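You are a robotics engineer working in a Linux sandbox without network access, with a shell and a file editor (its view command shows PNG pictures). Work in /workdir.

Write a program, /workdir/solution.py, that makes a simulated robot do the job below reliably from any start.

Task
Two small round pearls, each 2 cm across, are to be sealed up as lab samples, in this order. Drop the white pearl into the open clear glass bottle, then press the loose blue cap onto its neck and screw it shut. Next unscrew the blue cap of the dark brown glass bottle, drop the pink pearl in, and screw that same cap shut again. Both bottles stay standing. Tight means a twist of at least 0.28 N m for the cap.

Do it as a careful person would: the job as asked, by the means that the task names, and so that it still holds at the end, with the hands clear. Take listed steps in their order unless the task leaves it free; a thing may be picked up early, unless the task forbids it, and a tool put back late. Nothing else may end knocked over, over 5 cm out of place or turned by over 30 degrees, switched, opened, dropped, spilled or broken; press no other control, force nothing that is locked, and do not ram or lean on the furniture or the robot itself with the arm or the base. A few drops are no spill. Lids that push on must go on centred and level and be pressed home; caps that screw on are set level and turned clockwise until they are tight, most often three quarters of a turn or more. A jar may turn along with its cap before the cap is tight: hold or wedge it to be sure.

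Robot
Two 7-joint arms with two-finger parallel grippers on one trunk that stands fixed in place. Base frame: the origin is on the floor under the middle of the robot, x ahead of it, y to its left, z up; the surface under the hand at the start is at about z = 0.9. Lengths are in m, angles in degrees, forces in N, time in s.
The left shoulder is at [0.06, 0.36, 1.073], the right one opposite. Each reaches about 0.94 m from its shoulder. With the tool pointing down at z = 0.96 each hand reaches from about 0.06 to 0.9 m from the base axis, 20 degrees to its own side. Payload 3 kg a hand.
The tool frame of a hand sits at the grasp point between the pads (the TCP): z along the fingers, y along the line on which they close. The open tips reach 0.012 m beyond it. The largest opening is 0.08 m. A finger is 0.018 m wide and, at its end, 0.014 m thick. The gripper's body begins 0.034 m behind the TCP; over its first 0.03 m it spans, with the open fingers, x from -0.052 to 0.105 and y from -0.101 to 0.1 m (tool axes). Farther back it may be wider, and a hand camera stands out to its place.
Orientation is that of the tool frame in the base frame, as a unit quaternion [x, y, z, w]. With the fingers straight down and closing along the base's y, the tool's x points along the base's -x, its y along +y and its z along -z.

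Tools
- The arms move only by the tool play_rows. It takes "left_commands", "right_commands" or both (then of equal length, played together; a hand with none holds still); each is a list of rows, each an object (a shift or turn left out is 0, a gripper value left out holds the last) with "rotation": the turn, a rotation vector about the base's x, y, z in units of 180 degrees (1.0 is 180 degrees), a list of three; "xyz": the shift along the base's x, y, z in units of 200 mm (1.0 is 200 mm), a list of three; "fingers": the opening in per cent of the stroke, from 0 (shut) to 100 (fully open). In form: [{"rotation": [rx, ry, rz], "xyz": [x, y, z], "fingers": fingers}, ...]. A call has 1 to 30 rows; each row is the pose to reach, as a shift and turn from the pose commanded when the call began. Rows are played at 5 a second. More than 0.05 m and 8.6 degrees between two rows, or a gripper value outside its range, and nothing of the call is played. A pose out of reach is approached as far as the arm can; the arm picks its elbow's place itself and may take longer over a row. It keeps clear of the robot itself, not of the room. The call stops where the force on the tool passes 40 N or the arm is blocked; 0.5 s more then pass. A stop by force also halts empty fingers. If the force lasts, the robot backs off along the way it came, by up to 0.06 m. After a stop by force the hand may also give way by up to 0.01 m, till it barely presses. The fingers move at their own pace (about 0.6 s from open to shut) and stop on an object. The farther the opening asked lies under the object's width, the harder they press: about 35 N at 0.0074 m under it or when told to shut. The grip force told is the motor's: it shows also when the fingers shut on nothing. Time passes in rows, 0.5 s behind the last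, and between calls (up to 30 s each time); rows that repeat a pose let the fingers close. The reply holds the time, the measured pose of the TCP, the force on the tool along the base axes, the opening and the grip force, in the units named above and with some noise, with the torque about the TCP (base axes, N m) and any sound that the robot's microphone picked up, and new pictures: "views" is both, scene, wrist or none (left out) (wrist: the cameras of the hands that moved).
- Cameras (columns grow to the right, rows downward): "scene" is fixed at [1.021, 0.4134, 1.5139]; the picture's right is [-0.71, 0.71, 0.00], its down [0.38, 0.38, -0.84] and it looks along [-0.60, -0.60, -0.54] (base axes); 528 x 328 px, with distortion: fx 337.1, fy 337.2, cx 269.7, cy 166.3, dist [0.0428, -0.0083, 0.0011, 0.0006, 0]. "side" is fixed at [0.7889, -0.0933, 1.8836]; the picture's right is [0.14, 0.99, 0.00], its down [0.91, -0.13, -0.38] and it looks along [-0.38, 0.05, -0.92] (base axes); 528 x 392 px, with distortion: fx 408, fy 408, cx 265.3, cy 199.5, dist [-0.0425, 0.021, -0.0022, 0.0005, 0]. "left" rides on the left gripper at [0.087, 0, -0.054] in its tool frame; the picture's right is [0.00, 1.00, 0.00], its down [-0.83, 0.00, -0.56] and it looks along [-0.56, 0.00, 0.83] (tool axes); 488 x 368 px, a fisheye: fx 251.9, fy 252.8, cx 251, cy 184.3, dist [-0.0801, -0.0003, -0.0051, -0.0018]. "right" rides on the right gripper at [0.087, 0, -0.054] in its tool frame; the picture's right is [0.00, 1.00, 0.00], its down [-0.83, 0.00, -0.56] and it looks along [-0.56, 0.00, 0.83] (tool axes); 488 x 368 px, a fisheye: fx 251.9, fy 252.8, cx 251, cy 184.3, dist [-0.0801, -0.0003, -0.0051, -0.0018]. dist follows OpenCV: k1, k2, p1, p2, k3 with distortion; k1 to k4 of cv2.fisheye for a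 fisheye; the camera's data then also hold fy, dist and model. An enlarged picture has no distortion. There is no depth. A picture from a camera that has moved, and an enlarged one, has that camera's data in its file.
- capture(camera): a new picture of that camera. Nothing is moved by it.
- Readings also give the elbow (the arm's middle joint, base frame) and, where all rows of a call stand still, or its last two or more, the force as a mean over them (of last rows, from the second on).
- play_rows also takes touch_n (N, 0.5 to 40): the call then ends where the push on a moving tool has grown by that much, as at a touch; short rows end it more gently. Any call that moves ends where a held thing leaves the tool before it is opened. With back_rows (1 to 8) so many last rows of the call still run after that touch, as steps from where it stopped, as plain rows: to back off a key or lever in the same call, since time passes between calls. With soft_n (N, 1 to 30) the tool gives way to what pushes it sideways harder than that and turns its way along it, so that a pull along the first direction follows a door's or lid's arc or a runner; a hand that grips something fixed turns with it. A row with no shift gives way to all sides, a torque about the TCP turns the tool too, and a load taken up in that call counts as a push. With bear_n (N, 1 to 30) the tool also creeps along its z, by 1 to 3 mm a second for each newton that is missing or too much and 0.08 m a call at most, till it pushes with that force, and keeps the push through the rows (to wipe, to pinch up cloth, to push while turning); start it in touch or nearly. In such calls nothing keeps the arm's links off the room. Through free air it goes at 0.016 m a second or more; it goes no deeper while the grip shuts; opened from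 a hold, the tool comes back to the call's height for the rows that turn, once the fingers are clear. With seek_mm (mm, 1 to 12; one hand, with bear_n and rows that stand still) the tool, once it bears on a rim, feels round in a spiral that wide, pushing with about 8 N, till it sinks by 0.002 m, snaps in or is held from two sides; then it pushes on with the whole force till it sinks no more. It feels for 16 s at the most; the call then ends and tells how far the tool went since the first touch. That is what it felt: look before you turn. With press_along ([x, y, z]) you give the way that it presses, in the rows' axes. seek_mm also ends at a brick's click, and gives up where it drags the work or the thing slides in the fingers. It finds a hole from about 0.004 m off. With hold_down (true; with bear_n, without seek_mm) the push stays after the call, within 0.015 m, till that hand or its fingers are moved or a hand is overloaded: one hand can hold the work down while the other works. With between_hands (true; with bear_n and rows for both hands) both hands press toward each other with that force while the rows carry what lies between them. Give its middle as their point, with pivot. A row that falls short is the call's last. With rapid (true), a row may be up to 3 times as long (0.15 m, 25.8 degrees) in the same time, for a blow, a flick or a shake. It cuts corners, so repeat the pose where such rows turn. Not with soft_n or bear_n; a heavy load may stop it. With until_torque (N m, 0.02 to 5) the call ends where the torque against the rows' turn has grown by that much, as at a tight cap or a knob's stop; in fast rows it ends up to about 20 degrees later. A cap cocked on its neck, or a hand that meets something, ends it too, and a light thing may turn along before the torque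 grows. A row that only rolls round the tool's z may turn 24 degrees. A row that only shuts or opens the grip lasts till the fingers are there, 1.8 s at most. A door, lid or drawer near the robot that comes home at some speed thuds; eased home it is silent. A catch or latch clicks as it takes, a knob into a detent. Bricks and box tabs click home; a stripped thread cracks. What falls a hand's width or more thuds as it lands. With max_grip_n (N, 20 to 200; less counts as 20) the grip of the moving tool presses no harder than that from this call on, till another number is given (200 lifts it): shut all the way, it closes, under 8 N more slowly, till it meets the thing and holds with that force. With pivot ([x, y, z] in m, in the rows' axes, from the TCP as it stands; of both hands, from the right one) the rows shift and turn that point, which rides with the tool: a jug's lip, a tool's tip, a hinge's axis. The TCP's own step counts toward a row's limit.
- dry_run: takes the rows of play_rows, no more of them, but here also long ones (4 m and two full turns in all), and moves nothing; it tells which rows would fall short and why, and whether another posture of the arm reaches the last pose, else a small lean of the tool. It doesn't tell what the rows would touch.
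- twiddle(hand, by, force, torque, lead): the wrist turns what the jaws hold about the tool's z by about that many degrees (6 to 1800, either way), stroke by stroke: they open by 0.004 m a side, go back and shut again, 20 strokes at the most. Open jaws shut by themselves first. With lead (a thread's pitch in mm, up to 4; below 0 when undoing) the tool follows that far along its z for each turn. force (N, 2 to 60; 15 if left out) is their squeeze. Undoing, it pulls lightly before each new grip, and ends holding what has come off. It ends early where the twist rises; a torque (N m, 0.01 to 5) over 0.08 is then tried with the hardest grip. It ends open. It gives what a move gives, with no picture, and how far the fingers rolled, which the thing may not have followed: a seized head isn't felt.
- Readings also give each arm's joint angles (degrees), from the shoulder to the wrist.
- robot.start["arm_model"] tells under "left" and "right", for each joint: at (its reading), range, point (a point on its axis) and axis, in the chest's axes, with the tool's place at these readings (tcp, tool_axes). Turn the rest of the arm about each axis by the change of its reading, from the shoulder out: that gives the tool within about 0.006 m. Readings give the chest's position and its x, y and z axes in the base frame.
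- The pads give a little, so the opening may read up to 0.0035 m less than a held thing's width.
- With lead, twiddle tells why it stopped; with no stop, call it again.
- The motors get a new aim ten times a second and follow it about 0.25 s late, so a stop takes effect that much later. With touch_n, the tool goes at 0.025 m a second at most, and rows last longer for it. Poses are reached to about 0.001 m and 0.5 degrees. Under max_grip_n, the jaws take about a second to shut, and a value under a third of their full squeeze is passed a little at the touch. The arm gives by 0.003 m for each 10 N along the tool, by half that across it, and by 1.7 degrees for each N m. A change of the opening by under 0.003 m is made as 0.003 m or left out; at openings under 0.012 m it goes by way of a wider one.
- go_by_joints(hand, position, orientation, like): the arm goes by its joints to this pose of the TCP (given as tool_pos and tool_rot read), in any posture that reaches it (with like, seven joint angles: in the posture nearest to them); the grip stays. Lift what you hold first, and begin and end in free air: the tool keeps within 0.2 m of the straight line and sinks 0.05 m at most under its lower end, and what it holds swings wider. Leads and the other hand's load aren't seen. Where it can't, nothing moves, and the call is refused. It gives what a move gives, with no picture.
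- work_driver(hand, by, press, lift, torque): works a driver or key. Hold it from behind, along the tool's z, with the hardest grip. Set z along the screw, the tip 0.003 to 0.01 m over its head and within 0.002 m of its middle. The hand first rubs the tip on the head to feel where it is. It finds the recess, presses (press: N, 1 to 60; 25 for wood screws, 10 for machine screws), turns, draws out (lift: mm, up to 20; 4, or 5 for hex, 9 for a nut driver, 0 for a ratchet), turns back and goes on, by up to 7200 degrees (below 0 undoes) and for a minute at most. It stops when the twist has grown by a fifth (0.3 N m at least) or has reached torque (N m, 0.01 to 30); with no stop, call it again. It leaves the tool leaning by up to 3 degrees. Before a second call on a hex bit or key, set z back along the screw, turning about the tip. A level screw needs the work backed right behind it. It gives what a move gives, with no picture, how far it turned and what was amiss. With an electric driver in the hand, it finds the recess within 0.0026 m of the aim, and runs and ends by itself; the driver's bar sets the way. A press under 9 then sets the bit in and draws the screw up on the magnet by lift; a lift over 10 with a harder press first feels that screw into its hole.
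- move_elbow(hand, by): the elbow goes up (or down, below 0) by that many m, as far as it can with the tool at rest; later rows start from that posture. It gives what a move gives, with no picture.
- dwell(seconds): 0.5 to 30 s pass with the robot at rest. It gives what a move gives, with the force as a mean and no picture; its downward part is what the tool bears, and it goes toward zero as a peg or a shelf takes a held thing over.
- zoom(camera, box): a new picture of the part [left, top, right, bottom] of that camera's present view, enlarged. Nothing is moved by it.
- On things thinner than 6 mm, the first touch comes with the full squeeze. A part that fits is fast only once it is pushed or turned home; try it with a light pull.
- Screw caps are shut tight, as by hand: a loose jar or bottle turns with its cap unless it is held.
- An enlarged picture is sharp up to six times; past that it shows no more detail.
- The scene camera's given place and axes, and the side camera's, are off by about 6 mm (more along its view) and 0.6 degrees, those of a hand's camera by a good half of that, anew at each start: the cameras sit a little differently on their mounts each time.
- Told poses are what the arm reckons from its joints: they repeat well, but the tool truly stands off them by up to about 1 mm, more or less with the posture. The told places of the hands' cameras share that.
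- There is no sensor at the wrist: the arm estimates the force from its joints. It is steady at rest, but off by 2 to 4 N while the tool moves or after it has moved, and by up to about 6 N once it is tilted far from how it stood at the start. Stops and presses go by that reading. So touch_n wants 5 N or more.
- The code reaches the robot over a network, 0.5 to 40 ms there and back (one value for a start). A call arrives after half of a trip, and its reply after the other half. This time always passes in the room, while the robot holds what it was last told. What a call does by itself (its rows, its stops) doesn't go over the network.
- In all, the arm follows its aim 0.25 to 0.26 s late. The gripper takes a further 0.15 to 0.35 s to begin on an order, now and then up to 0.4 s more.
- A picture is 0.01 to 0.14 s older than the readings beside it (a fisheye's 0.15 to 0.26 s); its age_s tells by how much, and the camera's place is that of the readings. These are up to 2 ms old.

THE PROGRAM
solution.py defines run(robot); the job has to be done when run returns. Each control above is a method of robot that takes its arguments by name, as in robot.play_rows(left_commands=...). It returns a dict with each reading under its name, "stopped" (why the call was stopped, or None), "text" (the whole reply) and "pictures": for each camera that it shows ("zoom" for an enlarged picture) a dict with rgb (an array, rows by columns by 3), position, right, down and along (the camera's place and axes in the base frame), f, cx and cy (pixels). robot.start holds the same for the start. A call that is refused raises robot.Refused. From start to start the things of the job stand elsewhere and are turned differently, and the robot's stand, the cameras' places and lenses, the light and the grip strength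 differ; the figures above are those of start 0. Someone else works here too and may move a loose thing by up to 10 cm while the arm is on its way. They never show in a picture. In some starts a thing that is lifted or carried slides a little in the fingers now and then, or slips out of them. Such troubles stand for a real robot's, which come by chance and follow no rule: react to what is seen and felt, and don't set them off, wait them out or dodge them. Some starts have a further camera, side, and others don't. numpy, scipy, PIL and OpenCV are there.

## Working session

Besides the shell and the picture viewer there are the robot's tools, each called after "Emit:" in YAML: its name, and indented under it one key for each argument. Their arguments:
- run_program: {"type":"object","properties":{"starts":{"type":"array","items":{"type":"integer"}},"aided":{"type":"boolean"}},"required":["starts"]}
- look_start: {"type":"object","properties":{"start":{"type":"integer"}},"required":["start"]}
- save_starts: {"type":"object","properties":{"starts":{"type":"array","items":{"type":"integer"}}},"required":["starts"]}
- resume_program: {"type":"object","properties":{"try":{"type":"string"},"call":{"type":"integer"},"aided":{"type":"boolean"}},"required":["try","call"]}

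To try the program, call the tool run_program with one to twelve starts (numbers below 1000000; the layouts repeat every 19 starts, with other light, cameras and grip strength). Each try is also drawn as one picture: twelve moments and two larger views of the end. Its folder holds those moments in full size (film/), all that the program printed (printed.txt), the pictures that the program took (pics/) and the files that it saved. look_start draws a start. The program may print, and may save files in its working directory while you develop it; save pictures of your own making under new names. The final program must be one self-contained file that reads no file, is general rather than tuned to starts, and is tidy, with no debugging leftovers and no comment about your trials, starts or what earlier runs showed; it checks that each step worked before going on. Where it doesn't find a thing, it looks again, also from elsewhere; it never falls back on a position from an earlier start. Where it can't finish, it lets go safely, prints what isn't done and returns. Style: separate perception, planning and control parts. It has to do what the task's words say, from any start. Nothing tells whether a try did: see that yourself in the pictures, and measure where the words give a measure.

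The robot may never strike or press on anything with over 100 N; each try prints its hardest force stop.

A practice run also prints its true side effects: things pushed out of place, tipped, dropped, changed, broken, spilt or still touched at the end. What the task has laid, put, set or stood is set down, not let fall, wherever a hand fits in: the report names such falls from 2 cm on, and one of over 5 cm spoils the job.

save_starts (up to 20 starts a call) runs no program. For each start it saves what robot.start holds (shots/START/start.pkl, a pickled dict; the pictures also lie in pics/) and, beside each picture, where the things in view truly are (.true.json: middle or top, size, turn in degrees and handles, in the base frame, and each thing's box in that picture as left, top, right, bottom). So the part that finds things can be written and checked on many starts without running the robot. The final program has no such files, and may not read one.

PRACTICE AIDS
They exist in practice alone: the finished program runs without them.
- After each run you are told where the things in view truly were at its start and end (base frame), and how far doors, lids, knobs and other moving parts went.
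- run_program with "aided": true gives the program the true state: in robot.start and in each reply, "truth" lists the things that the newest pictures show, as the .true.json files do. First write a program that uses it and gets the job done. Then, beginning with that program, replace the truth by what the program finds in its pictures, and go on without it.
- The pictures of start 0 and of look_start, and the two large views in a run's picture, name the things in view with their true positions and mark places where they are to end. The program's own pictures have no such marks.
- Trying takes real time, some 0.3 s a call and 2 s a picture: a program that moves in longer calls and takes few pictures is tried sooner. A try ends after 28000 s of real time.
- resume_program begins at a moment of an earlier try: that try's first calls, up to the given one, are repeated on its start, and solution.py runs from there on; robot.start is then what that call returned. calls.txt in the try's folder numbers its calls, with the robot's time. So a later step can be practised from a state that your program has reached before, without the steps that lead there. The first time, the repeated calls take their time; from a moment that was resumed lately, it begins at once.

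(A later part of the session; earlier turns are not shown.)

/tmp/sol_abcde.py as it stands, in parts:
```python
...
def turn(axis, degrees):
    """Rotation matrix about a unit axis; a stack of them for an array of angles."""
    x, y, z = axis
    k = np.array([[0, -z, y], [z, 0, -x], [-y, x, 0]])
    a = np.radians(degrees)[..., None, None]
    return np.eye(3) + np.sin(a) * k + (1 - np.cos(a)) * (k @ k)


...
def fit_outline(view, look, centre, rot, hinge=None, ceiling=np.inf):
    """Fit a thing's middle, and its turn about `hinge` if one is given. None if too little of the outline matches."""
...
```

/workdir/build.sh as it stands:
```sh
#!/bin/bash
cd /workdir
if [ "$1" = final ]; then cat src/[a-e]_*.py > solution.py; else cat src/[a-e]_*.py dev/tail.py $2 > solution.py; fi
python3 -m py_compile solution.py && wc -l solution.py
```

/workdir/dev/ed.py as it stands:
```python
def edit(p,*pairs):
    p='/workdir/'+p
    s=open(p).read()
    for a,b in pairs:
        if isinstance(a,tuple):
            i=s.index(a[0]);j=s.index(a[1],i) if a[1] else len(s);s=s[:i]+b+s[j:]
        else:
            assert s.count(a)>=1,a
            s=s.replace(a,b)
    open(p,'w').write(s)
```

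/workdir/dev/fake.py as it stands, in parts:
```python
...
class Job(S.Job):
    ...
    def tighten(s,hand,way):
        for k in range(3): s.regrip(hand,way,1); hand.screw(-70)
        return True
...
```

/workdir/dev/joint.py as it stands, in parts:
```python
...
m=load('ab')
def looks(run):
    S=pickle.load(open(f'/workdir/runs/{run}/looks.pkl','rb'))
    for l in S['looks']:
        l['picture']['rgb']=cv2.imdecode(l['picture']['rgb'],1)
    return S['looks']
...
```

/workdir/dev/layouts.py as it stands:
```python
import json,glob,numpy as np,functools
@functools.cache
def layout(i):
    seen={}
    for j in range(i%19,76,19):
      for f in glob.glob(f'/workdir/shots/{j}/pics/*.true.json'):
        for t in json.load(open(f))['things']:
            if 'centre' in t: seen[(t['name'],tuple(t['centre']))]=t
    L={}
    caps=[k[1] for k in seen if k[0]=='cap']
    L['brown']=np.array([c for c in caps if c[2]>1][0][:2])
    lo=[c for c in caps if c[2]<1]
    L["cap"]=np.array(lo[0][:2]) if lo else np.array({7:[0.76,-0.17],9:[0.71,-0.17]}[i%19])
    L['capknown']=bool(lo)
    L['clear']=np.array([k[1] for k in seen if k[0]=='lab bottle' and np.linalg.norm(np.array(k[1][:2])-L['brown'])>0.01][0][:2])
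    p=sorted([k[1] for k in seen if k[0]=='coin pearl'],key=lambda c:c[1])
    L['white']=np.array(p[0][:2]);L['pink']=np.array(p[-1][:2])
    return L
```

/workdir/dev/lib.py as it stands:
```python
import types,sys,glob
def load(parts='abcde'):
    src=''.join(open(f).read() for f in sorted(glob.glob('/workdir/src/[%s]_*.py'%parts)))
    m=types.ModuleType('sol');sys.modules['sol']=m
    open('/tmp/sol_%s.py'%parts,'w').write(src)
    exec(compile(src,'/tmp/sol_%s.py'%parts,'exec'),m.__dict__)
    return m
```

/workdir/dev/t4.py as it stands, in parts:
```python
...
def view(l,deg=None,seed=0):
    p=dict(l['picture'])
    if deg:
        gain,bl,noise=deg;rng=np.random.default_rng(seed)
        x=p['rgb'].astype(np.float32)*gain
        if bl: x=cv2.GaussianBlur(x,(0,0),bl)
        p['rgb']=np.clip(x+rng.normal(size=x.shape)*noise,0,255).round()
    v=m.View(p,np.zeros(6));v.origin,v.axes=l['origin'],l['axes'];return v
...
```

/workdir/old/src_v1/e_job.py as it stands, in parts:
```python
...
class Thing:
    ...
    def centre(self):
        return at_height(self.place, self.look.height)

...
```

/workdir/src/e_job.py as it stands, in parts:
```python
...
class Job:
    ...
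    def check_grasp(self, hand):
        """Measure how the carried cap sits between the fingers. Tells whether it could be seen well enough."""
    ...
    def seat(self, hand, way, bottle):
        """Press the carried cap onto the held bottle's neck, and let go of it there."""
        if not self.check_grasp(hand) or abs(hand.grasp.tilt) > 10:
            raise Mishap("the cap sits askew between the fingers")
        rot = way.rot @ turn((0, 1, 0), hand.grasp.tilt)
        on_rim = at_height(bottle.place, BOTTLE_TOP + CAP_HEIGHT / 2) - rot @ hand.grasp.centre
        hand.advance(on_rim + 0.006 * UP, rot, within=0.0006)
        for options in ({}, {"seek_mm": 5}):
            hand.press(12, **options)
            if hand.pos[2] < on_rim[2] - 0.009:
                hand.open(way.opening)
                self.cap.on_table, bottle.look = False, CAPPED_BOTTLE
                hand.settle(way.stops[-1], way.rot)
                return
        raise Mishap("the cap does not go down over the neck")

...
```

```bash
cd /workdir/dev && sed -i 's/s.regrip(hand,way,1);/s.regrip(hand,way,1,20);/' fake.py && (python3 fake.py 1 5 2>&1 | tail -5) ; cat > t12.py <<'EOF'
from t4 import *
import os
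SL=((0, 0, 0), (0, 0, 0.009), (0.008, 0, 0), (-0.008, 0, 0))
for run in sorted(os.listdir('/workdir/runs')):
    if not os.path.exists(f'/workdir/runs/{run}/looks.pkl'): continue
    for l in looks(run):
        if l['look']!='inhand' or 'rot' not in l: continue
        v=view(l);R=l['rot'];e=l['expected']+R@[0,0,0.005]
        rot=m.turn((0,0,1),0)@R
        t=l['truth']
        out=[]
        for s in SL:
            f=m.fit_outline(v,m.LOOSE_CAP,e+R@s,rot,R[:,1])
            out.append('--' if f is None else '%.2f %s t%.0f'%(f.share,(1000*(f.centre-l['expected'])@R).round(1),np.degrees(np.arctan2((-f.rot[:,2]@R)[0],-(-f.rot[:,2]@R)[2]))))
        print(run,l['call'],'true',t and (1000*(t['centre']-l['expected'])@R).round(0),t and t['tilt'],' | '.join(out))
EOF
python3 t12.py
```

```text
== 1 1  Both pearls are sealed in their bottles.
   l:clear az-30 t0 c12.2 | CARRY clear [0.66 0.09]->[ 0.63 -0.02] (0s) | l:clear az-165 t85 c9.2 h26 a16/68 | l:brown az70 t85 c6.1 h42 a16/116 | put [ 0.63 -0.2 ] lean 0 | l:brown az70 t85 c8.0 h42 a16/116 | CARRY clear [ 0.63 -0.02]->[0.66 0.09] (0s) t 72
== 5 5  Both pearls are sealed in their bottles.
   l:clear az-175 t85 c9.0 h107 a16/212 | r:brown az-85 t85 c13.3 h2 a16/8 | put [0.63 0.16] lean 0 | r:brown az-85 t85 c15.3 h2 a16/8 t 18
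014_start3 219 true [-0.  0.  0.] 0 0.93 [ 5.5 -0.4 -4.5] t2 | -- | 0.94 [ 5.5 -0.4 -4.5] t2 | 0.93 [ 5.5 -0.4 -4.5] t2
014_start3 236 true [-0. -0. -0.] 1 0.96 [ 4.5  0.2 -5.4] t0 | -- | -- | 0.96 [ 4.5  0.2 -5.4] t0
014_start3 292 true [-0. -0. -0.] 0 0.94 [ 5.3 -0.3 -5.6] t1 | -- | 0.94 [ 5.3 -0.3 -5.6] t1 | 0.94 [ 5.3 -0.3 -5.6] t1
014_start3 309 true [ 1.  0. -0.] 1 1.00 [ 4.9  0.3 -5.8] t-0 | -- | -- | 1.00 [ 4.9  0.3 -5.8] t-0
014_start3 368 true [-0. -1.  2.] 0 0.97 [ 5.3 -0.7 -3.2] t1 | 0.97 [ 5.3 -0.7 -3.1] t1 | 0.99 [ 5.3 -0.7 -3.1] t1 | 0.97 [ 5.3 -0.7 -3.2] t1
014_start3 383 true [1. 1. 1.] 0 1.00 [ 5.4  0.9 -3.6] t0 | 1.00 [ 5.4  0.9 -3.6] t0 | 1.00 [ 5.4  0.9 -3.6] t0 | 1.00 [ 5.4  0.9 -3.6] t0
014_start3 436 true [-0.  0. -1.] 1 0.99 [ 5.6 -0.  -5.5] t2 | -- | 0.99 [ 5.6 -0.  -5.5] t2 | 0.99 [ 5.6 -0.  -5.5] t2
014_start3 453 true [ 0. -0. -0.] 4 0.99 [ 5.5  0.2 -5.2] t-3 | -- | -- | 0.99 [ 5.5  0.2 -5.2] t-3
014_start3 512 true [-0. -0. -0.] 0 0.93 [ 5.3 -1.2 -5.4] t1 | -- | 0.94 [ 5.3 -1.2 -5.4] t1 | 0.93 [ 5.3 -1.2 -5.4] t1
014_start3 528 true [ 1.  1. -2.] 14 0.86 [ 6.   2.4 -7.3] t-13 | -- | -- | 0.86 [ 6.   2.4 -7.3] t-13
014_start3 588 true [-0. -0. -1.] 0 0.97 [ 5.5 -0.6 -5.8] t2 | -- | 0.97 [ 5.5 -0.6 -5.8] t2 | 0.94 [ 5.5 -0.6 -5.8] t2
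014_start3 604 true [-1.  0. -1.] 1 1.00 [ 3.7  0.5 -6.3] t-0 | -- | -- | 1.00 [ 3.7  0.5 -6.3] t-0
015_start1 190 true [ 2. -0. -0.] 180 1.00 [ 2.1  0.1 -1.2] t-1 | 1.00 [ 2.1  0.1 -1.2] t-1 | 1.00 [ 2.1  0.1 -1.2] t-1 | 1.00 [ 2.1  0.1 -1.2] t-1
015_start1 203 true [ 1. -0. -1.] 180 1.00 [ 1.3 -0.2 -1.1] t-1 | -- | 1.00 [ 1.3 -0.2 -1.1] t-1 | 1.00 [ 1.3 -0.2 -1.1] t-1
015_start1 252 true [ 1. -1. -0.] 180 0.99 [ 1.9  0.1 -0.9] t-1 | 0.99 [ 1.9  0.1 -0.9] t-1 | 0.99 [ 1.9  0.1 -0.9] t-1 | 0.99 [ 1.9  0.1 -0.9] t-1
015_start1 261 true [ 1. -0.  0.] 179 1.00 [ 1.1 -0.8 -1.1] t-1 | -- | 1.00 [ 1.1 -0.8 -1.1] t-1 | 1.00 [ 1.1 -0.8 -1.1] t-1
015_start1 309 true [ 0. -0. -1.] 179 0.99 [ 0.9 -0.1 -0.9] t-1 | -- | 0.99 [ 0.9 -0.1 -0.9] t-1 | 0.96 [ 1.  -0.1 -0.9] t-1
015_start1 322 true [1. 1. 1.] 180 1.00 [-0.5  0.6  0. ] t-1 | -- | 1.00 [-0.5  0.6  0. ] t-1 | 1.00 [-0.5  0.6  0. ] t-1
015_start1 370 true [ 0. -1. -0.] 179 1.00 [ 1.1 -0.3 -0.9] t-1 | -- | 1.00 [ 1.1 -0.3 -0.9] t-1 | 0.99 [ 1.1 -0.3 -0.9] t-1
015_start1 381 true [ 1. -0. -1.] 179 1.00 [ 0.4 -0.4 -1.9] t-1 | -- | -- | 0.99 [ 0.4 -0.4 -1.9] t-1
015_start1 429 true [ 1. -1. -0.] 180 0.97 [ 1.3 -0.5 -0.5] t-0 | -- | 0.99 [ 1.3 -0.5 -0.5] t-0 | 0.97 [ 1.3 -0.5 -0.5] t-0
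015_start1 442 true [ 1.  1. -1.] 180 1.00 [ 0.2  0.9 -1.4] t-1 | -- | -- | 1.00 [ 0.2  0.9 -1.4] t-1
015_start3 153 true [ 1. -1. -0.] 0 0.94 [ 1.1 -0.4  0.4] t1 | 0.94 [ 1.1 -0.4  0.4] t1 | 0.94 [ 1.1 -0.4  0.4] t1 | 0.94 [ 1.1 -0.4  0.4] t1
017_start0 144 true [0. 0. 5.] 0 0.93 [-0.2  0.1  4.7] t0 | 0.93 [-0.2  0.1  4.7] t0 | 0.93 [-0.2  0.1  4.7] t0 | 0.93 [-0.2  0.1  4.7] t0
017_start0 263 true [-1.  0.  3.] 0 0.94 [-1.   0.3  2.9] t0 | 0.96 [-0.9  0.3  2.9] t0 | 0.97 [-1.   0.3  2.9] t0 | 0.94 [-1.   0.3  2.9] t0
017_start0 398 true [-0. -0.  4.] 0 0.97 [-0.5  0.1  4.2] t0 | 0.97 [-0.5  0.1  4.2] t0 | 0.99 [-0.5  0.1  4.2] t0 | 0.97 [-0.5  0.1  4.2] t0
017_start1 189 true [ 1. -0.  5.] 0 0.99 [ 1.7 -0.6  4.5] t-0 | 0.99 [ 1.7 -0.6  4.5] t-0 | 0.99 [ 1.7 -0.6  4.5] t-0 | 0.99 [ 1.7 -0.6  4.5] t-0
017_start1 305 true [ 0. -0.  4.] 0 0.96 [-0.5 -0.9  3.4] t-0 | 0.96 [-0.5 -0.9  3.4] t-0 | 0.99 [-0.5 -0.9  3.4] t-0 | 0.96 [-0.5 -0.9  3.4] t-0
017_start1 408 true [1. 1. 4.] 0 0.94 [ 0.5 -0.1  3.9] t0 | 0.94 [ 0.4 -0.1  3.9] t0 | 0.94 [ 0.5 -0.1  3.9] t0 | 0.94 [ 0.5 -0.1  3.9] t0
019_start23 124 true [-0. -0.  4.] 0 1.00 [-1.4  0.6  4.1] t0 | 1.00 [-1.4  0.6  4.1] t0 | 1.00 [-1.4  0.6  4.1] t0 | 0.99 [-1.4  0.6  4.1] t0
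019_start28 228 true [-1. -0.  6.] 0 0.94 [-1.4 -0.6  5.7] t-0 | 0.94 [-1.4 -0.6  5.7] t-0 | 0.94 [-1.4 -0.6  5.7] t-0 | 0.94 [-1.4 -0.6  5.7] t-0
019_start37 159 true [ 0. -0.  5.] 0 0.99 [ 0.1 -0.9  4.7] t-1 | 0.99 [ 0.1 -0.9  4.7] t-1 | 0.99 [ 0.1 -0.9  4.7] t-1 | 0.99 [ 0.1 -0.9  4.7] t-1
019_start37 207 true [ 0. -0.  5.] 0 0.96 [-0.   0.2  5.3] t-0 | 0.96 [-0.   0.2  5.3] t-0 | 0.96 [-0.   0.2  5.3] t-0 | 0.96 [-0.   0.2  5.3] t-0
020_start23 124 true [ 0. -1.  4.] 0 0.99 [-1.2  0.4  4.7] t0 | 0.99 [-1.2  0.4  4.7] t0 | 1.00 [-1.2  0.4  4.7] t0 | 0.97 [-1.2  0.4  4.7] t0
020_start23 246 true [-2. -0.  3.] 1 0.99 [-1.4  0.2  2.3] t0 | -- | 1.00 [-1.4  0.2  2.3] t0 | 0.99 [-1.4  0.2  2.3] t0
020_start26 105 true [-0. -0.  5.] 0 0.93 [-0.3  0.4  5.3] t0 | 0.93 [-0.3  0.4  5.3] t0 | 0.94 [-0.3  0.4  5.3] t0 | 0.93 [-0.3  0.4  5.3] t0
020_start26 151 true [ 0. -1.  4.] 0 0.96 [-0.1 -0.6  4.6] t1 | 0.94 [-0.1 -0.6  4.6] t1 | 0.96 [-0.1 -0.6  4.6] t1 | 0.93 [-0.1 -0.6  4.6] t1
020_start26 278 true [-1. -0.  2.] 0 1.00 [-0.2  0.3  1.7] t1 | 1.00 [-0.2  0.3  1.7] t1 | 1.00 [-0.2  0.3  1.7] t1 | 1.00 [-0.2  0.3  1.7] t1
020_start26 395 true [0. 0. 5.] 0 0.99 [ 0.7 -0.3  4.7] t0 | 0.99 [ 0.7 -0.3  4.7] t0 | 0.99 [ 0.7 -0.3  4.7] t0 | 0.99 [ 0.7 -0.3  4.7] t0
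020_start28 230 true [-1.  1.  5.] 0 0.99 [-1.2 -0.7  5.2] t-0 | 0.97 [-1.2 -0.7  5.2] t-0 | 0.99 [-1.2 -0.7  5.2] t-0 | 0.97 [-1.2 -0.7  5.2] t-0
020_start28 348 true [ 1. -0. 20.] 0 -- | 0.97 [-0.5  0.4 20.9] t1 | 0.99 [-0.5  0.4 20.9] t1 | --
020_start28 439 true [ 1. -0.  5.] 0 0.97 [0.2 0.5 5. ] t1 | 0.96 [0.2 0.5 5. ] t1 | 0.97 [0.2 0.5 5. ] t1 | 0.96 [0.2 0.5 5. ] t1
020_start37 133 true [ 1. -0.  5.] 0 0.99 [ 0.4 -0.2  4. ] t-1 | 0.99 [ 0.4 -0.2  4. ] t-1 | 0.99 [ 0.4 -0.2  4. ] t-1 | 0.99 [ 0.4 -0.2  4. ] t-1
020_start37 179 true [1. 0. 6.] 0 0.96 [-0.7  0.8  6.2] t-0 | 0.96 [-0.7  0.8  6.2] t-0 | 0.96 [-0.7  0.8  6.2] t-0 | 0.94 [-0.8  0.8  6.2] t-0
020_start37 381 true [-1.  0.  2.] 3 0.94 [-2.1  0.6  1.9] t-3 | -- | 0.94 [-2.1  0.6  1.9] t-3 | 0.94 [-2.1  0.6  1.9] t-3
020_start37 510 true [ 1. -0.  5.] 0 0.93 [0.5 0.2 4.6] t0 | 0.93 [0.5 0.2 4.6] t0 | 0.94 [0.5 0.2 4.6] t0 | 0.93 [0.5 0.2 4.6] t0
024_start23 37 true [ 2. -1.  5.] 0 0.96 [-1.8  0.9  6.6] t0 | 0.94 [-1.8  0.9  6.6] t0 | 0.96 [-1.8  0.9  6.6] t0 | 0.94 [-1.8  0.9  6.6] t0
026_start40 216 true [-1. -0.  5.] 0 0.99 [-1.5 -0.3  6.3] t-0 | 0.97 [-1.5 -0.3  6.3] t-0 | 0.99 [-1.5 -0.3  6.3] t-0 | 0.97 [-1.5 -0.3  6.3] t-0
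026_start40 338 true [-0. -0.  2.] 0 0.97 [-0.4 -0.5  2.9] t0 | 0.97 [-0.4 -0.5  2.9] t0 | 0.97 [-0.4 -0.5  2.9] t0 | 0.97 [-0.4 -0.5  2.9] t0
026_start40 459 true [ 1. -0.  4.] 0 1.00 [-0.2 -0.7  5.2] t0 | 1.00 [-0.2 -0.7  5.2] t0 | 1.00 [-0.2 -0.7  5.2] t0 | 1.00 [-0.2 -0.7  5.2] t0
026_start41 182 true [-1.  0.  4.] 0 0.97 [-1.7 -0.1  4.8] t0 | 0.96 [-1.7 -0.1  4.8] t0 | 0.97 [-1.7 -0.1  4.8] t0 | 0.94 [-1.7 -0.1  4.8] t0
026_start41 306 true [-0. -0.  3.] 0 0.97 [-1.2  0.6  2.4] t0 | 0.94 [-1.2  0.6  2.4] t0 | 0.99 [-1.2  0.6  2.4] t0 | 0.93 [-1.2  0.6  2.4] t0
026_start41 395 true [1. 0. 4.] 0 0.94 [0.7 0.5 4. ] t1 | 0.93 [0.7 0.5 4. ] t1 | 0.94 [0.7 0.5 4. ] t1 | 0.93 [0.7 0.5 4. ] t1
026_start42 146 true [-1. -1.  5.] 1 0.94 [-0.4 -0.1  4.8] t0 | 0.94 [-0.4 -0.1  4.8] t0 | 0.94 [-0.4 -0.1  4.8] t0 | 0.94 [-0.4 -0.1  4.8] t0
026_start42 275 true [0. 0. 3.] 0 1.00 [ 0.3 -0.5  2.9] t0 | 1.00 [ 0.3 -0.5  2.9] t0 | 1.00 [ 0.3 -0.5  2.9] t0 | 1.00 [ 0.3 -0.5  2.9] t0
026_start42 397 true [-0.  0.  5.] 0 1.00 [-0.2 -0.6  4.6] t1 | 1.00 [-0.2 -0.6  4.6] t1 | 1.00 [-0.2 -0.6  4.6] t1 | 1.00 [-0.2 -0.6  4.6] t1
026_start43 187 true [-1. -0.  5.] 0 0.94 [-2.   0.1  5.2] t0 | 0.94 [-2.   0.1  5.2] t0 | 0.94 [-2.   0.1  5.2] t0 | 0.94 [-2.   0.1  5.2] t0
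026_start43 433 true [ 3. -0. -0.] 6 0.93 [ 2.9 -0.7 -0.1] t6 | 0.92 [ 2.9 -0.6 -0.1] t6 | 0.93 [ 2.9 -0.7 -0.1] t6 | 0.93 [ 2.9 -0.7 -0.1] t6
026_start43 560 true [0. 0. 5.] 0 0.99 [ 0.  -0.5  5.3] t1 | 0.99 [ 0.  -0.5  5.3] t1 | 1.00 [ 0.  -0.5  5.3] t1 | 0.99 [ 0.  -0.5  5.3] t1
026_start44 139 true [-1.  0.  5.] 0 0.96 [-1.1  0.   6.1] t-0 | 0.94 [-1.1  0.   6.1] t-0 | 0.96 [-1.1  0.   6.1] t-0 | 0.94 [-1.1  0.   6.1] t-0
026_start44 260 true [-3.  0.  3.] 0 0.97 [-2.1  0.6  4.1] t-0 | -- | 1.00 [-2.1  0.6  4.1] t-0 | 0.94 [-2.1  0.6  4.1] t-0
026_start44 379 true [-2. -0.  5.] 0 0.99 [-1.1  0.3  6.2] t0 | 0.99 [-1.1  0.3  6.2] t-0 | 1.00 [-1.1  0.3  6.2] t0 | 0.99 [-1.1  0.3  6.2] t0
026_start46 123 true [-0. -0. 13.] 0 0.99 [-1.  -0.1 14. ] t0 | 0.97 [-1.  -0.1 14. ] t0 | 0.99 [-1.  -0.1 14. ] t0 | --
026_start46 126 true [ 1.  0. 14.] 0 0.97 [-0.9 -0.2 14.1] t-0 | 0.97 [-0.9 -0.2 14.1] t-0 | 0.99 [-0.9 -0.2 14.1] t-0 | --
026_start46 179 true [-0.  0.  5.] 1 0.93 [-0.4  0.1  5.5] t1 | 0.93 [-0.4  0.1  5.5] t1 | 0.94 [-0.4  0.1  5.5] t1 | 0.93 [-0.4  0.1  5.5] t1
026_start46 302 true [-1. -0.  3.] 0 1.00 [-1.8 -0.   3.3] t-0 | 1.00 [-1.8 -0.   3.3] t-0 | 1.00 [-1.8 -0.   3.3] t-0 | 1.00 [-1.8 -0.   3.3] t-0
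026_start46 396 true [-0.  0.  5.] 0 0.99 [-1.2  0.2  4.9] t0 | 0.99 [-1.2  0.2  4.9] t0 | 0.99 [-1.2  0.2  4.9] t0 | 0.99 [-1.2  0.2  4.9] t0
026_start48 121 true [-0.  0.  5.] 0 0.96 [-0.7 -0.5  4.8] t0 | 0.96 [-0.7 -0.5  4.8] t0 | 0.96 [-0.7 -0.5  4.8] t0 | 0.96 [-0.7 -0.5  4.8] t0
026_start48 244 true [-0.  1.  2.] 0 0.92 [-1.4 -0.4  2.6] t-1 | 0.90 [-1.4 -0.4  2.6] t-1 | 0.93 [-1.4 -0.4  2.6] t-1 | 0.90 [-1.4 -0.4  2.6] t-1
026_start48 351 true [ 2. -0.  4.] 1 0.99 [0.4 0.1 4.6] t1 | 0.97 [0.4 0.1 4.5] t1 | 0.99 [0.4 0.1 4.6] t1 | 0.97 [0.4 0.1 4.6] t1
026_start49 121 true [0. 0. 4.] 1 0.97 [-0.6 -0.9  4.9] t0 | 0.96 [-0.6 -0.9  4.9] t0 | 0.97 [-0.6 -0.9  4.9] t0 | 0.96 [-0.6 -0.9  4.9] t0
026_start49 242 true [1. 0. 3.] 0 1.00 [-0.8 -0.3  3.5] t-1 | 1.00 [-0.8 -0.3  3.5] t-1 | 1.00 [-0.8 -0.3  3.5] t-1 | 1.00 [-0.8 -0.3  3.5] t-1
026_start49 329 true [-0. -1.  6.] 0 0.99 [-0.9  0.4  5.6] t0 | 0.99 [-0.9  0.4  5.6] t0 | 1.00 [-0.9  0.4  5.6] t0 | 0.99 [-0.9  0.4  5.6] t0
```

```bash
cd /workdir && grep -n "inhand\|PRINT" runs/026_start46/log.txt | head; grep -n "^\[12[0-9] " runs/026_start46/log.txt | cut -c1-260; grep -n "^\[34[0-9] " runs/020_start28/log.txt | cut -c1-260
```

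```text
121:[123 140s] inhand False [0. 0. 5.] tilt 0.3 true [-0.3 -0.1 12.9] tilt 0
122:[123 140s] PRINT Trying to screw the loose cap onto the clear bottle: the cap sits askew between the fingers.
126:[126 143s] inhand True [-0.9 -0.2 14.1] tilt -0.0 true [ 0.5  0.4 13.7] tilt 0
182:[179 234s] inhand True [-0.4  0.1  5.5] tilt 0.5 true [-0.   0.2  4.8] tilt 1
340:[302 441s] inhand True [-1.8 -0.   3.3] tilt -0.3 true [-0.9 -0.4  2.6] tilt 0
436:[396 570s] inhand True [-1.2  0.2  4.9] tilt 0.4 true [-0.4  0.3  4.6] tilt 0
522:[463 675s] PRINT Both pearls are sealed in their bottles.
117:[120 138s] see mouth exp [ 0.6627 -0.0456] range 0.16 [ 0.6623 -0.045 ] dz -0.5 sh 0.96  true [0.663, -0.045, 0.968] tilt 0 ERR [-0.7 -0. ]
118:[121 139s] pl r [0.6624, -0.0453, 1.0661] yaw 179.9 F [0.1, -0.7, 0.5] Tz -0.1 0.14 w 0.0464 g 18.2 in [ 0  0 13] t0 y150      
119:[121 139s] << approach cost 2.8 az 180 tilt -0
120:[121 139s] >> seat right clear bottle
121:[123 140s] inhand False [0. 0. 5.] tilt 0.3 true [-0.3 -0.1 12.9] tilt 0
122:[123 140s] PRINT Trying to screw the loose cap onto the clear bottle: the cap sits askew between the fingers.
123:[123 140s] >> let_go
124:[124 142s] pl r [0.6625, -0.0457, 1.1157] yaw 179.9 F [-0.6, -2.1, -1.8] Tz -0.1 0.18 w 0.0464 g 18.8 in [ 1  0 14] t0 y150      
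125:[124 142s] >> put_down right
126:[126 143s] inhand True [-0.9 -0.2 14.1] tilt -0.0 true [ 0.5  0.4 13.7] tilt 0
127:[127 150s] go r [0.6, -0.2311, 1.1166] yaw 90.2 F [-0.6, -1.0, -1.0] Tz -0.11 0.15 w 0.0464 g 18.5 in [ 0  0 14] t0 y61 q [-28, 0, 41, 112, 0, 68, -77]     
128:[128 151s] pl r [0.5994, -0.2302, 0.9812] yaw 90.2 F [0.4, -2.1, 1.0] Tz -0.15 0.14 w 0.0464 g 18.2 in [ 0 -1 13] t0 y61      
129:[129 154s] pl r [0.5993, -0.2314, 0.9387] yaw 89.7 F [-0.2, -1.0, 1.9] Tz -0.13 0.21 w 0.0464 g 17.8 in [ 1  0 14] t0 y60   {'touch_n': 10}   
363:[340 435s] pl l [0.7508, 0.2228, 1.0366] yaw 159.6 F [0.2, -1.3, 0.5] Tz -0.01 -0.06 w 0.06 g 0.0      
364:[341 437s] pl l [0.7509, 0.223, 1.0366] yaw 159.6 F [0.1, -1.0, 0.4] Tz 0.0 -0.07 w 0.0467 g 31.2 in [0 0 4] t0 y-105   {'max_grip_n': 30}   
365:[341 437s] << regrip idle 0.02 [('cap', [0.751, 0.223, 1.033], -105.0, 0), ('lab', [0.751, 0.224, 0.968], 125.0, 0)]
366:[342 440s] pl l [0.7507, 0.2231, 1.0367] yaw -130.5 F [0.0, -0.8, 0.2] Tz -0.06 -0.14 w 0.0467 g 31.1 in [0 0 3] t0 y-35      
367:[343 443s] pl l [0.7506, 0.223, 1.0587] yaw -130.5 F [-1.1, -1.1, -1.0] Tz 0.0 -0.28 w 0.045 g 31.1 in [ 0  0 21] t0 y-34   {'touch_n': 9}   
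368:[344 444s] pl l [0.7507, 0.2232, 1.0658] yaw -130.5 F [-1.6, -0.9, -1.3] Tz -0.05 -0.28 w 0.045 g 31.0 in [ 1  0 21] t0 y-34      
369:[345 445s] pl l [0.7518, 0.2242, 1.1165] yaw -130.5 F [-0.9, 0.1, -1.9] Tz -0.01 -0.29 w 0.045 g 31.0 in [ 1  0 21] t0 y-34      
370:[347 446s] see mouth exp [0.7508 0.2233] range 0.16 [0.7503 0.2224] dz -0.4 sh 0.72  true [0.751, 0.224, 0.968] tilt 0 ERR [-0.7 -1.6]
371:[347 446s] >> put_down left
372:[348 446s] inhand False [0. 0. 5.] tilt -0.1 true [ 0.8 -0.2 20.2] tilt 0
373:[349 478s] go l [0.6594, 0.3703, 1.1158] yaw -74.9 F [-0.9, -1.5, -0.4] Tz 0.06 -0.16 w 0.045 g 30.6 in [ 1  0 21] t0 y22 q [-10, 8, 9, 102, -1, 70, -75]     
```

```bash
cd /workdir/dev && cat > /tmp/e3.py <<'EOF'
from ed import edit
edit('src/e_job.py',
 ('''        if not self.check_grasp(hand) or abs(hand.grasp.tilt) > 10:
''','''        if not self.check_grasp(hand) or abs(hand.grasp.tilt) > 10 or hand.grasp.centre[2] > 0.015:
'''))
EOF
PYTHONPATH=. python3 /tmp/e3.py; cd ..; ./build.sh
```

```text
1785 solution.py
```

Emit:
run_program:
  starts: [43,37,39,50,51,52,53,54,55]
  aided: true

```text
start 43: the program ran to its end; ended at 376 s after 398 calls; force stops 0; side effects: none; picture: runs/027_start43/film.png
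truly, at the start (base frame, m): coin pearl middle [0.587, -0.397, 0.906], turned -83.0 degrees; lab bottle top [0.598, -0.026, 0.905], turned 38.0 degrees; lab bottle middle [0.598, -0.026, 0.968], turned 38.0 degrees; lab bottle middle [0.746, 0.041, 0.968], turned 50.0 degrees; coin pearl middle [0.763, 0.46, 0.906], turned -11.0 degrees; cap middle [0.746, 0.041, 1.029], turned 50.0 degrees
truly, at the end (base frame, m): coin pearl middle [0.58, -0.017, 0.915], turned 125.0 degrees; lab bottle top [0.597, -0.025, 0.905], turned 38.0 degrees; lab bottle middle [0.597, -0.025, 0.968], turned 38.0 degrees; lab bottle middle [0.746, 0.041, 0.968], turned 50.0 degrees; coin pearl middle [0.763, 0.46, 0.906], turned -11.0 degrees; lab bottle top [0.746, 0.041, 0.905], turned 50.0 degrees
truly, parts that move: flat-nose pliers moving handle turns from 0 (shut) to 30 (open) degrees: 5 at the start, 5 to 5 on the way, 5 at the end; round-nose pliers moving handle turns from 0 (shut) to 30 (open) degrees: 5 at the start, 5 to 5 on the way, 5 at the end
Trying to unscrew the brown bottle's cap: the brown bottle is not where it was seen.
Trying to unscrew the brown bottle's cap: the brown bottle is not where it was seen.
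Trying to unscrew the brown bottle's cap: the brown bottle is not where it was seen.
Trying to unscrew the brown bottle's cap: the brown bottle is not where it was seen.
Trying to unscrew the brown bottle's cap: the brown bottle is not where it was seen.
Trying to unscrew the brown bottle's cap: the brown bottle is not where it was seen.
Not done: unscrew the brown bottle's cap; drop the pink pearl into the brown bottle; screw the brown bottle shut again; put back the bottles that had to be moved.
calls 398 robot time 376.1 real 918

start 37: the program ran to its end; ended at 829 s after 520 calls; force stops 0; side effects: none; picture: runs/027_start37/film.png
truly, at the start (base frame, m): coin pearl middle [0.719, -0.27, 0.906], turned -6.0 degrees; lab bottle middle [0.742, -0.034, 0.968], turned -137.0 degrees; lab bottle middle [0.639, 0.076, 0.968], turned 76.0 degrees; coin pearl middle [0.8, 0.485, 0.906], turned 116.0 degrees; lab bottle top [0.639, 0.076, 0.905], turned 76.0 degrees; cap middle [0.639, 0.076, 1.029], turned 76.0 degrees; cap middle [0.71, -0.22, 0.913], turned 90.0 degrees
truly, at the end (base frame, m): coin pearl middle [0.745, -0.03, 0.911], turned -81.0 degrees; lab bottle top [0.742, -0.035, 0.905], turned -139.0 degrees; lab bottle middle [0.742, -0.035, 0.968], turned -139.0 degrees; lab bottle middle [0.64, 0.076, 0.968], turned 78.0 degrees; coin pearl middle [0.64, 0.075, 0.911], turned 72.0 degrees; lab bottle top [0.64, 0.076, 0.905], turned 78.0 degrees
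truly, parts that move: flat-nose pliers moving handle turns from 0 (shut) to 30 (open) degrees: 5 at the start, 5 to 5 on the way, 5 at the end; round-nose pliers moving handle turns from 0 (shut) to 30 (open) degrees: 5 at the start, 5 to 5 on the way, 5 at the end
Trying to drop the white pearl into the clear bottle: the white pearl slipped out of the right hand.
Trying to screw the loose cap onto the clear bottle: the cap slipped out of the right hand.
Both pearls are sealed in their bottles.
calls 520 robot time 829.1 real 1918

start 39: the program ran to its end; ended at 683 s after 457 calls; force stops 0; side effects: none; picture: runs/027_start39/film.png
truly, at the start (base frame, m): coin pearl middle [0.552, -0.287, 0.906], turned -86.0 degrees; lab bottle top [0.658, 0.087, 0.905], turned -159.0 degrees; lab bottle middle [0.658, 0.087, 0.968], turned -159.0 degrees; lab bottle middle [0.544, 0.147, 0.968], turned -94.0 degrees; coin pearl middle [0.745, 0.06, 0.906], turned -13.0 degrees; lab bottle top [0.544, 0.147, 0.905], turned -94.0 degrees; cap middle [0.544, 0.147, 1.029], turned -94.0 degrees; cap middle [0.71, -0.27, 0.913], turned 90.0 degrees
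truly, at the end (base frame, m): coin pearl middle [0.655, 0.089, 0.911], turned -87.0 degrees; lab bottle top [0.656, 0.085, 0.905], turned -163.0 degrees; lab bottle middle [0.656, 0.085, 0.968], turned -163.0 degrees; lab bottle middle [0.543, 0.147, 0.968], turned -96.0 degrees; coin pearl middle [0.542, 0.147, 0.911], turned 106.0 degrees; lab bottle top [0.543, 0.147, 0.905], turned -96.0 degrees; cap middle [0.543, 0.147, 1.029], turned -3.0 degrees
truly, parts that move: flat-nose pliers moving handle turns from 0 (shut) to 30 (open) degrees: 5 at the start, 5 to 5 on the way, 5 at the end; round-nose pliers moving handle turns from 0 (shut) to 30 (open) degrees: 5 at the start, 5 to 5 on the way, 5 at the end
Both pearls are sealed in their bottles.
calls 457 robot time 682.4 real 1657

start 50: the program ran to its end; ended at 923 s after 769 calls; force stops 0; side effects: lab bottle/cap on the floor; picture: runs/027_start50/film.png
truly, at the start (base frame, m): coin pearl middle [0.572, -0.054, 0.906], turned 172.0 degrees; lab bottle top [0.547, -0.226, 0.905], turned 134.0 degrees; lab bottle middle [0.547, -0.226, 0.968], turned 134.0 degrees; lab bottle middle [0.611, 0.144, 0.968], turned 8.0 degrees; coin pearl middle [0.852, 0.401, 0.906], turned 149.0 degrees; lab bottle top [0.611, 0.144, 0.905], turned 8.0 degrees; cap middle [0.611, 0.144, 1.029], turned 8.0 degrees; cap middle [0.71, -0.17, 0.913], turned 90.0 degrees
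truly, at the end (base frame, m): coin pearl middle [0.547, -0.226, 0.911], turned 155.0 degrees; lab bottle middle [0.546, -0.226, 0.968], turned 132.0 degrees; lab bottle middle [0.611, 0.144, 0.968], turned 18.0 degrees; coin pearl middle [0.611, 0.145, 0.911], turned 149.0 degrees; lab bottle top [0.611, 0.144, 0.905], turned 18.0 degrees; cap middle [0.546, -0.226, 1.029], turned -160.0 degrees
truly, parts that move: flat-nose pliers moving handle turns from 0 (shut) to 30 (open) degrees: 5 at the start, 5 to 5 on the way, 5 at the end; round-nose pliers moving handle turns from 0 (shut) to 30 (open) degrees: 5 at the start, 5 to 5 on the way, 5 at the end; bead scale tare key slides from 0 (shut) to 3 (open) mm: -0 at the start, -0 to -0 on the way, -0 at the end
Trying to unscrew the brown bottle's cap: the cap slipped out of the left hand.
Trying to unscrew the brown bottle's cap: the right hand was stopped: stopped in row 12 (right hand): the held thing left the tool; the commanded pose is now the measured one.
Trying to unscrew the brown bottle's cap: the cap slipped out of the right hand.
Trying to screw the brown bottle shut again: the cap is nowhere to be seen.
Trying to screw the brown bottle shut again: the cap is nowhere to be seen.
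Trying to screw the brown bottle shut again: the cap is nowhere to be seen.
Trying to screw the brown bottle shut again: the cap is nowhere to be seen.
Trying to screw the brown bottle shut again: the cap is nowhere to be seen.
Trying to screw the brown bottle shut again: the cap is nowhere to be seen.
Not done: screw the brown bottle shut again; put back the bottles that had to be moved.
calls 769 robot time 922.8 real 2059

start 51: the program ran to its end; ended at 774 s after 623 calls; force stops 0; side effects: none; picture: runs/027_start51/film.png
truly, at the start (base frame, m): coin pearl middle [0.551, -0.151, 0.906], turned 161.0 degrees; lab bottle top [0.55, -0.3, 0.905], turned 157.0 degrees; lab bottle middle [0.55, -0.3, 0.968], turned 157.0 degrees; lab bottle middle [0.622, -0.019, 0.968], turned 161.0 degrees; coin pearl middle [0.751, 0.354, 0.906], turned 70.0 degrees; lab bottle top [0.622, -0.019, 0.905], turned 161.0 degrees; cap middle [0.622, -0.019, 1.029], turned 161.0 degrees
truly, at the end (base frame, m): coin pearl middle [0.593, -0.355, 0.911], turned 115.0 degrees; lab bottle top [0.59, -0.349, 0.905], turned 165.0 degrees; lab bottle middle [0.59, -0.349, 0.968], turned 165.0 degrees; lab bottle middle [0.623, -0.019, 0.968], turned 157.0 degrees; coin pearl middle [0.619, -0.002, 0.911], turned -8.0 degrees; lab bottle top [0.623, -0.019, 0.905], turned 157.0 degrees; cap middle [0.59, -0.349, 1.029], turned -18.0 degrees
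truly, parts that move: flat-nose pliers moving handle turns from 0 (shut) to 30 (open) degrees: 5 at the start, 5 to 5 on the way, 5 at the end; round-nose pliers moving handle turns from 0 (shut) to 30 (open) degrees: 5 at the start, 5 to 5 on the way, 5 at the end
Trying to find the things and check the hand cameras: the clear bottle is not where it was seen.
Trying to drop the white pearl into the clear bottle: the white pearl slipped out of the right hand.
Both pearls are sealed in their bottles.
calls 623 robot time 773.8 real 1862

start 52: the program ran to its end; ended at 816 s after 533 calls; force stops 1, the hardest at 47 N; side effects: none; picture: runs/027_start52/film.png
truly, at the start (base frame, m): coin pearl middle [0.672, -0.088, 0.906], turned -34.0 degrees; lab bottle top [0.542, -0.091, 0.905], turned 65.0 degrees; lab bottle middle [0.542, -0.091, 0.968], turned 65.0 degrees; lab bottle middle [0.539, 0.218, 0.968], turned 5.0 degrees; coin pearl middle [0.826, 0.34, 0.906], turned -92.0 degrees; lab bottle top [0.539, 0.218, 0.905], turned 5.0 degrees; cap middle [0.539, 0.218, 1.029], turned 5.0 degrees
truly, at the end (base frame, m): coin pearl middle [0.546, -0.079, 0.911], turned -139.0 degrees; lab bottle top [0.542, -0.091, 0.905], turned 66.0 degrees; lab bottle middle [0.542, -0.091, 0.968], turned 66.0 degrees; lab bottle middle [0.536, 0.223, 0.968], turned -11.0 degrees; coin pearl middle [0.535, 0.222, 0.911], turned -92.0 degrees; lab bottle top [0.536, 0.223, 0.905], turned -11.0 degrees; cap middle [0.536, 0.223, 1.029], turned 17.0 degrees; cap middle [0.542, -0.091, 1.029], turned -3.0 degrees
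truly, parts that move: round-nose pliers moving handle turns from 0 (shut) to 30 (open) degrees: 5 at the start, 5 to 5 on the way, 5 at the end; flat-nose pliers moving handle turns from 0 (shut) to 30 (open) degrees: 5 at the start, 5 to 5 on the way, 5 at the end; hot foil press lever turns from 0 (shut) to 65 (open) degrees: -0 at the start, -0 to -0 on the way, -0 at the end
Trying to unscrew the brown bottle's cap: the cap does not come off.
While letting go: the left hand was stopped: stopped in row 4 (left hand): the force on the tool passed its limit at 47 N (the readings are from after the stop); the commanded pose is now the measured one.
Both pearls are sealed in their bottles.
calls 533 robot time 815.8 real 1988

start 53: the program ran to its end; ended at 889 s after 657 calls; force stops 0; side effects: none; picture: runs/027_start53/film.png
truly, at the start (base frame, m): coin pearl middle [0.621, -0.111, 0.906], turned 65.0 degrees; lab bottle top [0.538, 0.055, 0.905], turned -116.0 degrees; lab bottle middle [0.538, 0.055, 0.968], turned -116.0 degrees; lab bottle middle [0.577, 0.192, 0.968], turned -126.0 degrees; coin pearl middle [0.743, 0.52, 0.906], turned 143.0 degrees; lab bottle top [0.577, 0.192, 0.905], turned -126.0 degrees; cap middle [0.577, 0.192, 1.029], turned -126.0 degrees
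truly, at the end (base frame, m): coin pearl middle [0.539, 0.073, 0.915], turned 164.0 degrees; lab bottle top [0.537, 0.056, 0.905], turned -117.0 degrees; lab bottle middle [0.537, 0.056, 0.968], turned -117.0 degrees; lab bottle middle [0.575, 0.192, 0.968], turned -128.0 degrees; coin pearl middle [0.576, 0.192, 0.911], turned 112.0 degrees; cap middle [0.575, 0.192, 1.029], turned -29.0 degrees
truly, parts that move: flat-nose pliers moving handle turns from 0 (shut) to 30 (open) degrees: 5 at the start, 5 to 5 on the way, 5 at the end; round-nose pliers moving handle turns from 0 (shut) to 30 (open) degrees: 5 at the start, 5 to 5 on the way, 5 at the end; hot foil press lever turns from 0 (shut) to 65 (open) degrees: -0 at the start, -0 to -0 on the way, -0 at the end
Trying to screw the brown bottle shut again: the right hand was stopped: stopped in row 8 (right hand): the held thing left the tool; the commanded pose is now the measured one.
While letting go: the cap slipped out of the right hand.
Trying to screw the brown bottle shut again: the cap slipped out of the right hand.
Trying to screw the brown bottle shut again: the cap slipped out of the right hand.
Both pearls are sealed in their bottles.
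calls 657 robot time 888.5 real 2022

start 54: the program ran to its end; ended at 686 s after 515 calls; force stops 0; side effects: none; picture: runs/027_start54/film.png
truly, at the start (base frame, m): coin pearl middle [0.543, -0.166, 0.906], turned -113.0 degrees; lab bottle top [0.623, 0.063, 0.905], turned -99.0 degrees; lab bottle middle [0.623, 0.063, 0.968], turned -99.0 degrees; lab bottle middle [0.687, -0.048, 0.968], turned 96.0 degrees; coin pearl middle [0.857, 0.392, 0.906], turned 134.0 degrees; lab bottle top [0.687, -0.048, 0.905], turned 96.0 degrees; cap middle [0.687, -0.048, 1.029], turned 96.0 degrees
truly, at the end (base frame, m): coin pearl middle [0.63, 0.049, 0.911], turned -146.0 degrees; lab bottle top [0.623, 0.063, 0.905], turned -100.0 degrees; lab bottle middle [0.623, 0.063, 0.968], turned -100.0 degrees; lab bottle middle [0.69, -0.047, 0.968], turned 96.0 degrees; coin pearl middle [0.69, -0.049, 0.911], turned 58.0 degrees; lab bottle top [0.69, -0.047, 0.905], turned 96.0 degrees
truly, parts that move: flat-nose pliers moving handle turns from 0 (shut) to 30 (open) degrees: 5 at the start, 5 to 5 on the way, 5 at the end; round-nose pliers moving handle turns from 0 (shut) to 30 (open) degrees: 5 at the start, 5 to 5 on the way, 5 at the end
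Both pearls are sealed in their bottles.
calls 515 robot time 686.2 real 1605

start 55: the program ran to its end; ended at 754 s after 524 calls; force stops 0; side effects: none; picture: runs/027_start55/film.png
truly, at the start (base frame, m): coin pearl middle [0.566, -0.138, 0.906], turned 156.0 degrees; lab bottle top [0.581, -0.261, 0.905], turned -112.0 degrees; lab bottle middle [0.581, -0.261, 0.968], turned -112.0 degrees; lab bottle middle [0.575, 0.213, 0.968], turned -102.0 degrees; coin pearl middle [0.764, 0.327, 0.906], turned 114.0 degrees; lab bottle top [0.575, 0.213, 0.905], turned -102.0 degrees; cap middle [0.575, 0.213, 1.029], turned -102.0 degrees; cap middle [0.71, -0.22, 0.913], turned 90.0 degrees
truly, at the end (base frame, m): coin pearl middle [0.582, -0.26, 0.911], turned -128.0 degrees; lab bottle middle [0.581, -0.26, 0.968], turned -113.0 degrees; lab bottle middle [0.571, 0.213, 0.968], turned -105.0 degrees; coin pearl middle [0.572, 0.213, 0.911], turned 156.0 degrees; lab bottle top [0.571, 0.213, 0.905], turned -105.0 degrees; cap middle [0.581, -0.26, 1.029], turned 118.0 degrees; cap middle [0.571, 0.213, 1.029], turned 135.0 degrees
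truly, parts that move: round-nose pliers moving handle turns from 0 (shut) to 30 (open) degrees: 5 at the start, 5 to 5 on the way, 5 at the end; flat-nose pliers moving handle turns from 0 (shut) to 30 (open) degrees: 5 at the start, 5 to 5 on the way, 5 at the end
Trying to screw the brown bottle shut again: the left hand was stopped: stopped in row 3 (left hand): the held thing left the tool; the commanded pose is now the measured one.
While letting go: the cap slipped out of the left hand.
Trying to screw the brown bottle shut again: the left hand was stopped: stopped in row 3 (left hand): the held thing left the tool; the commanded pose is now the measured one.
While letting go: the cap slipped out of the left hand.
Both pearls are sealed in their bottles.
calls 524 robot time 754.1 real 1793
```

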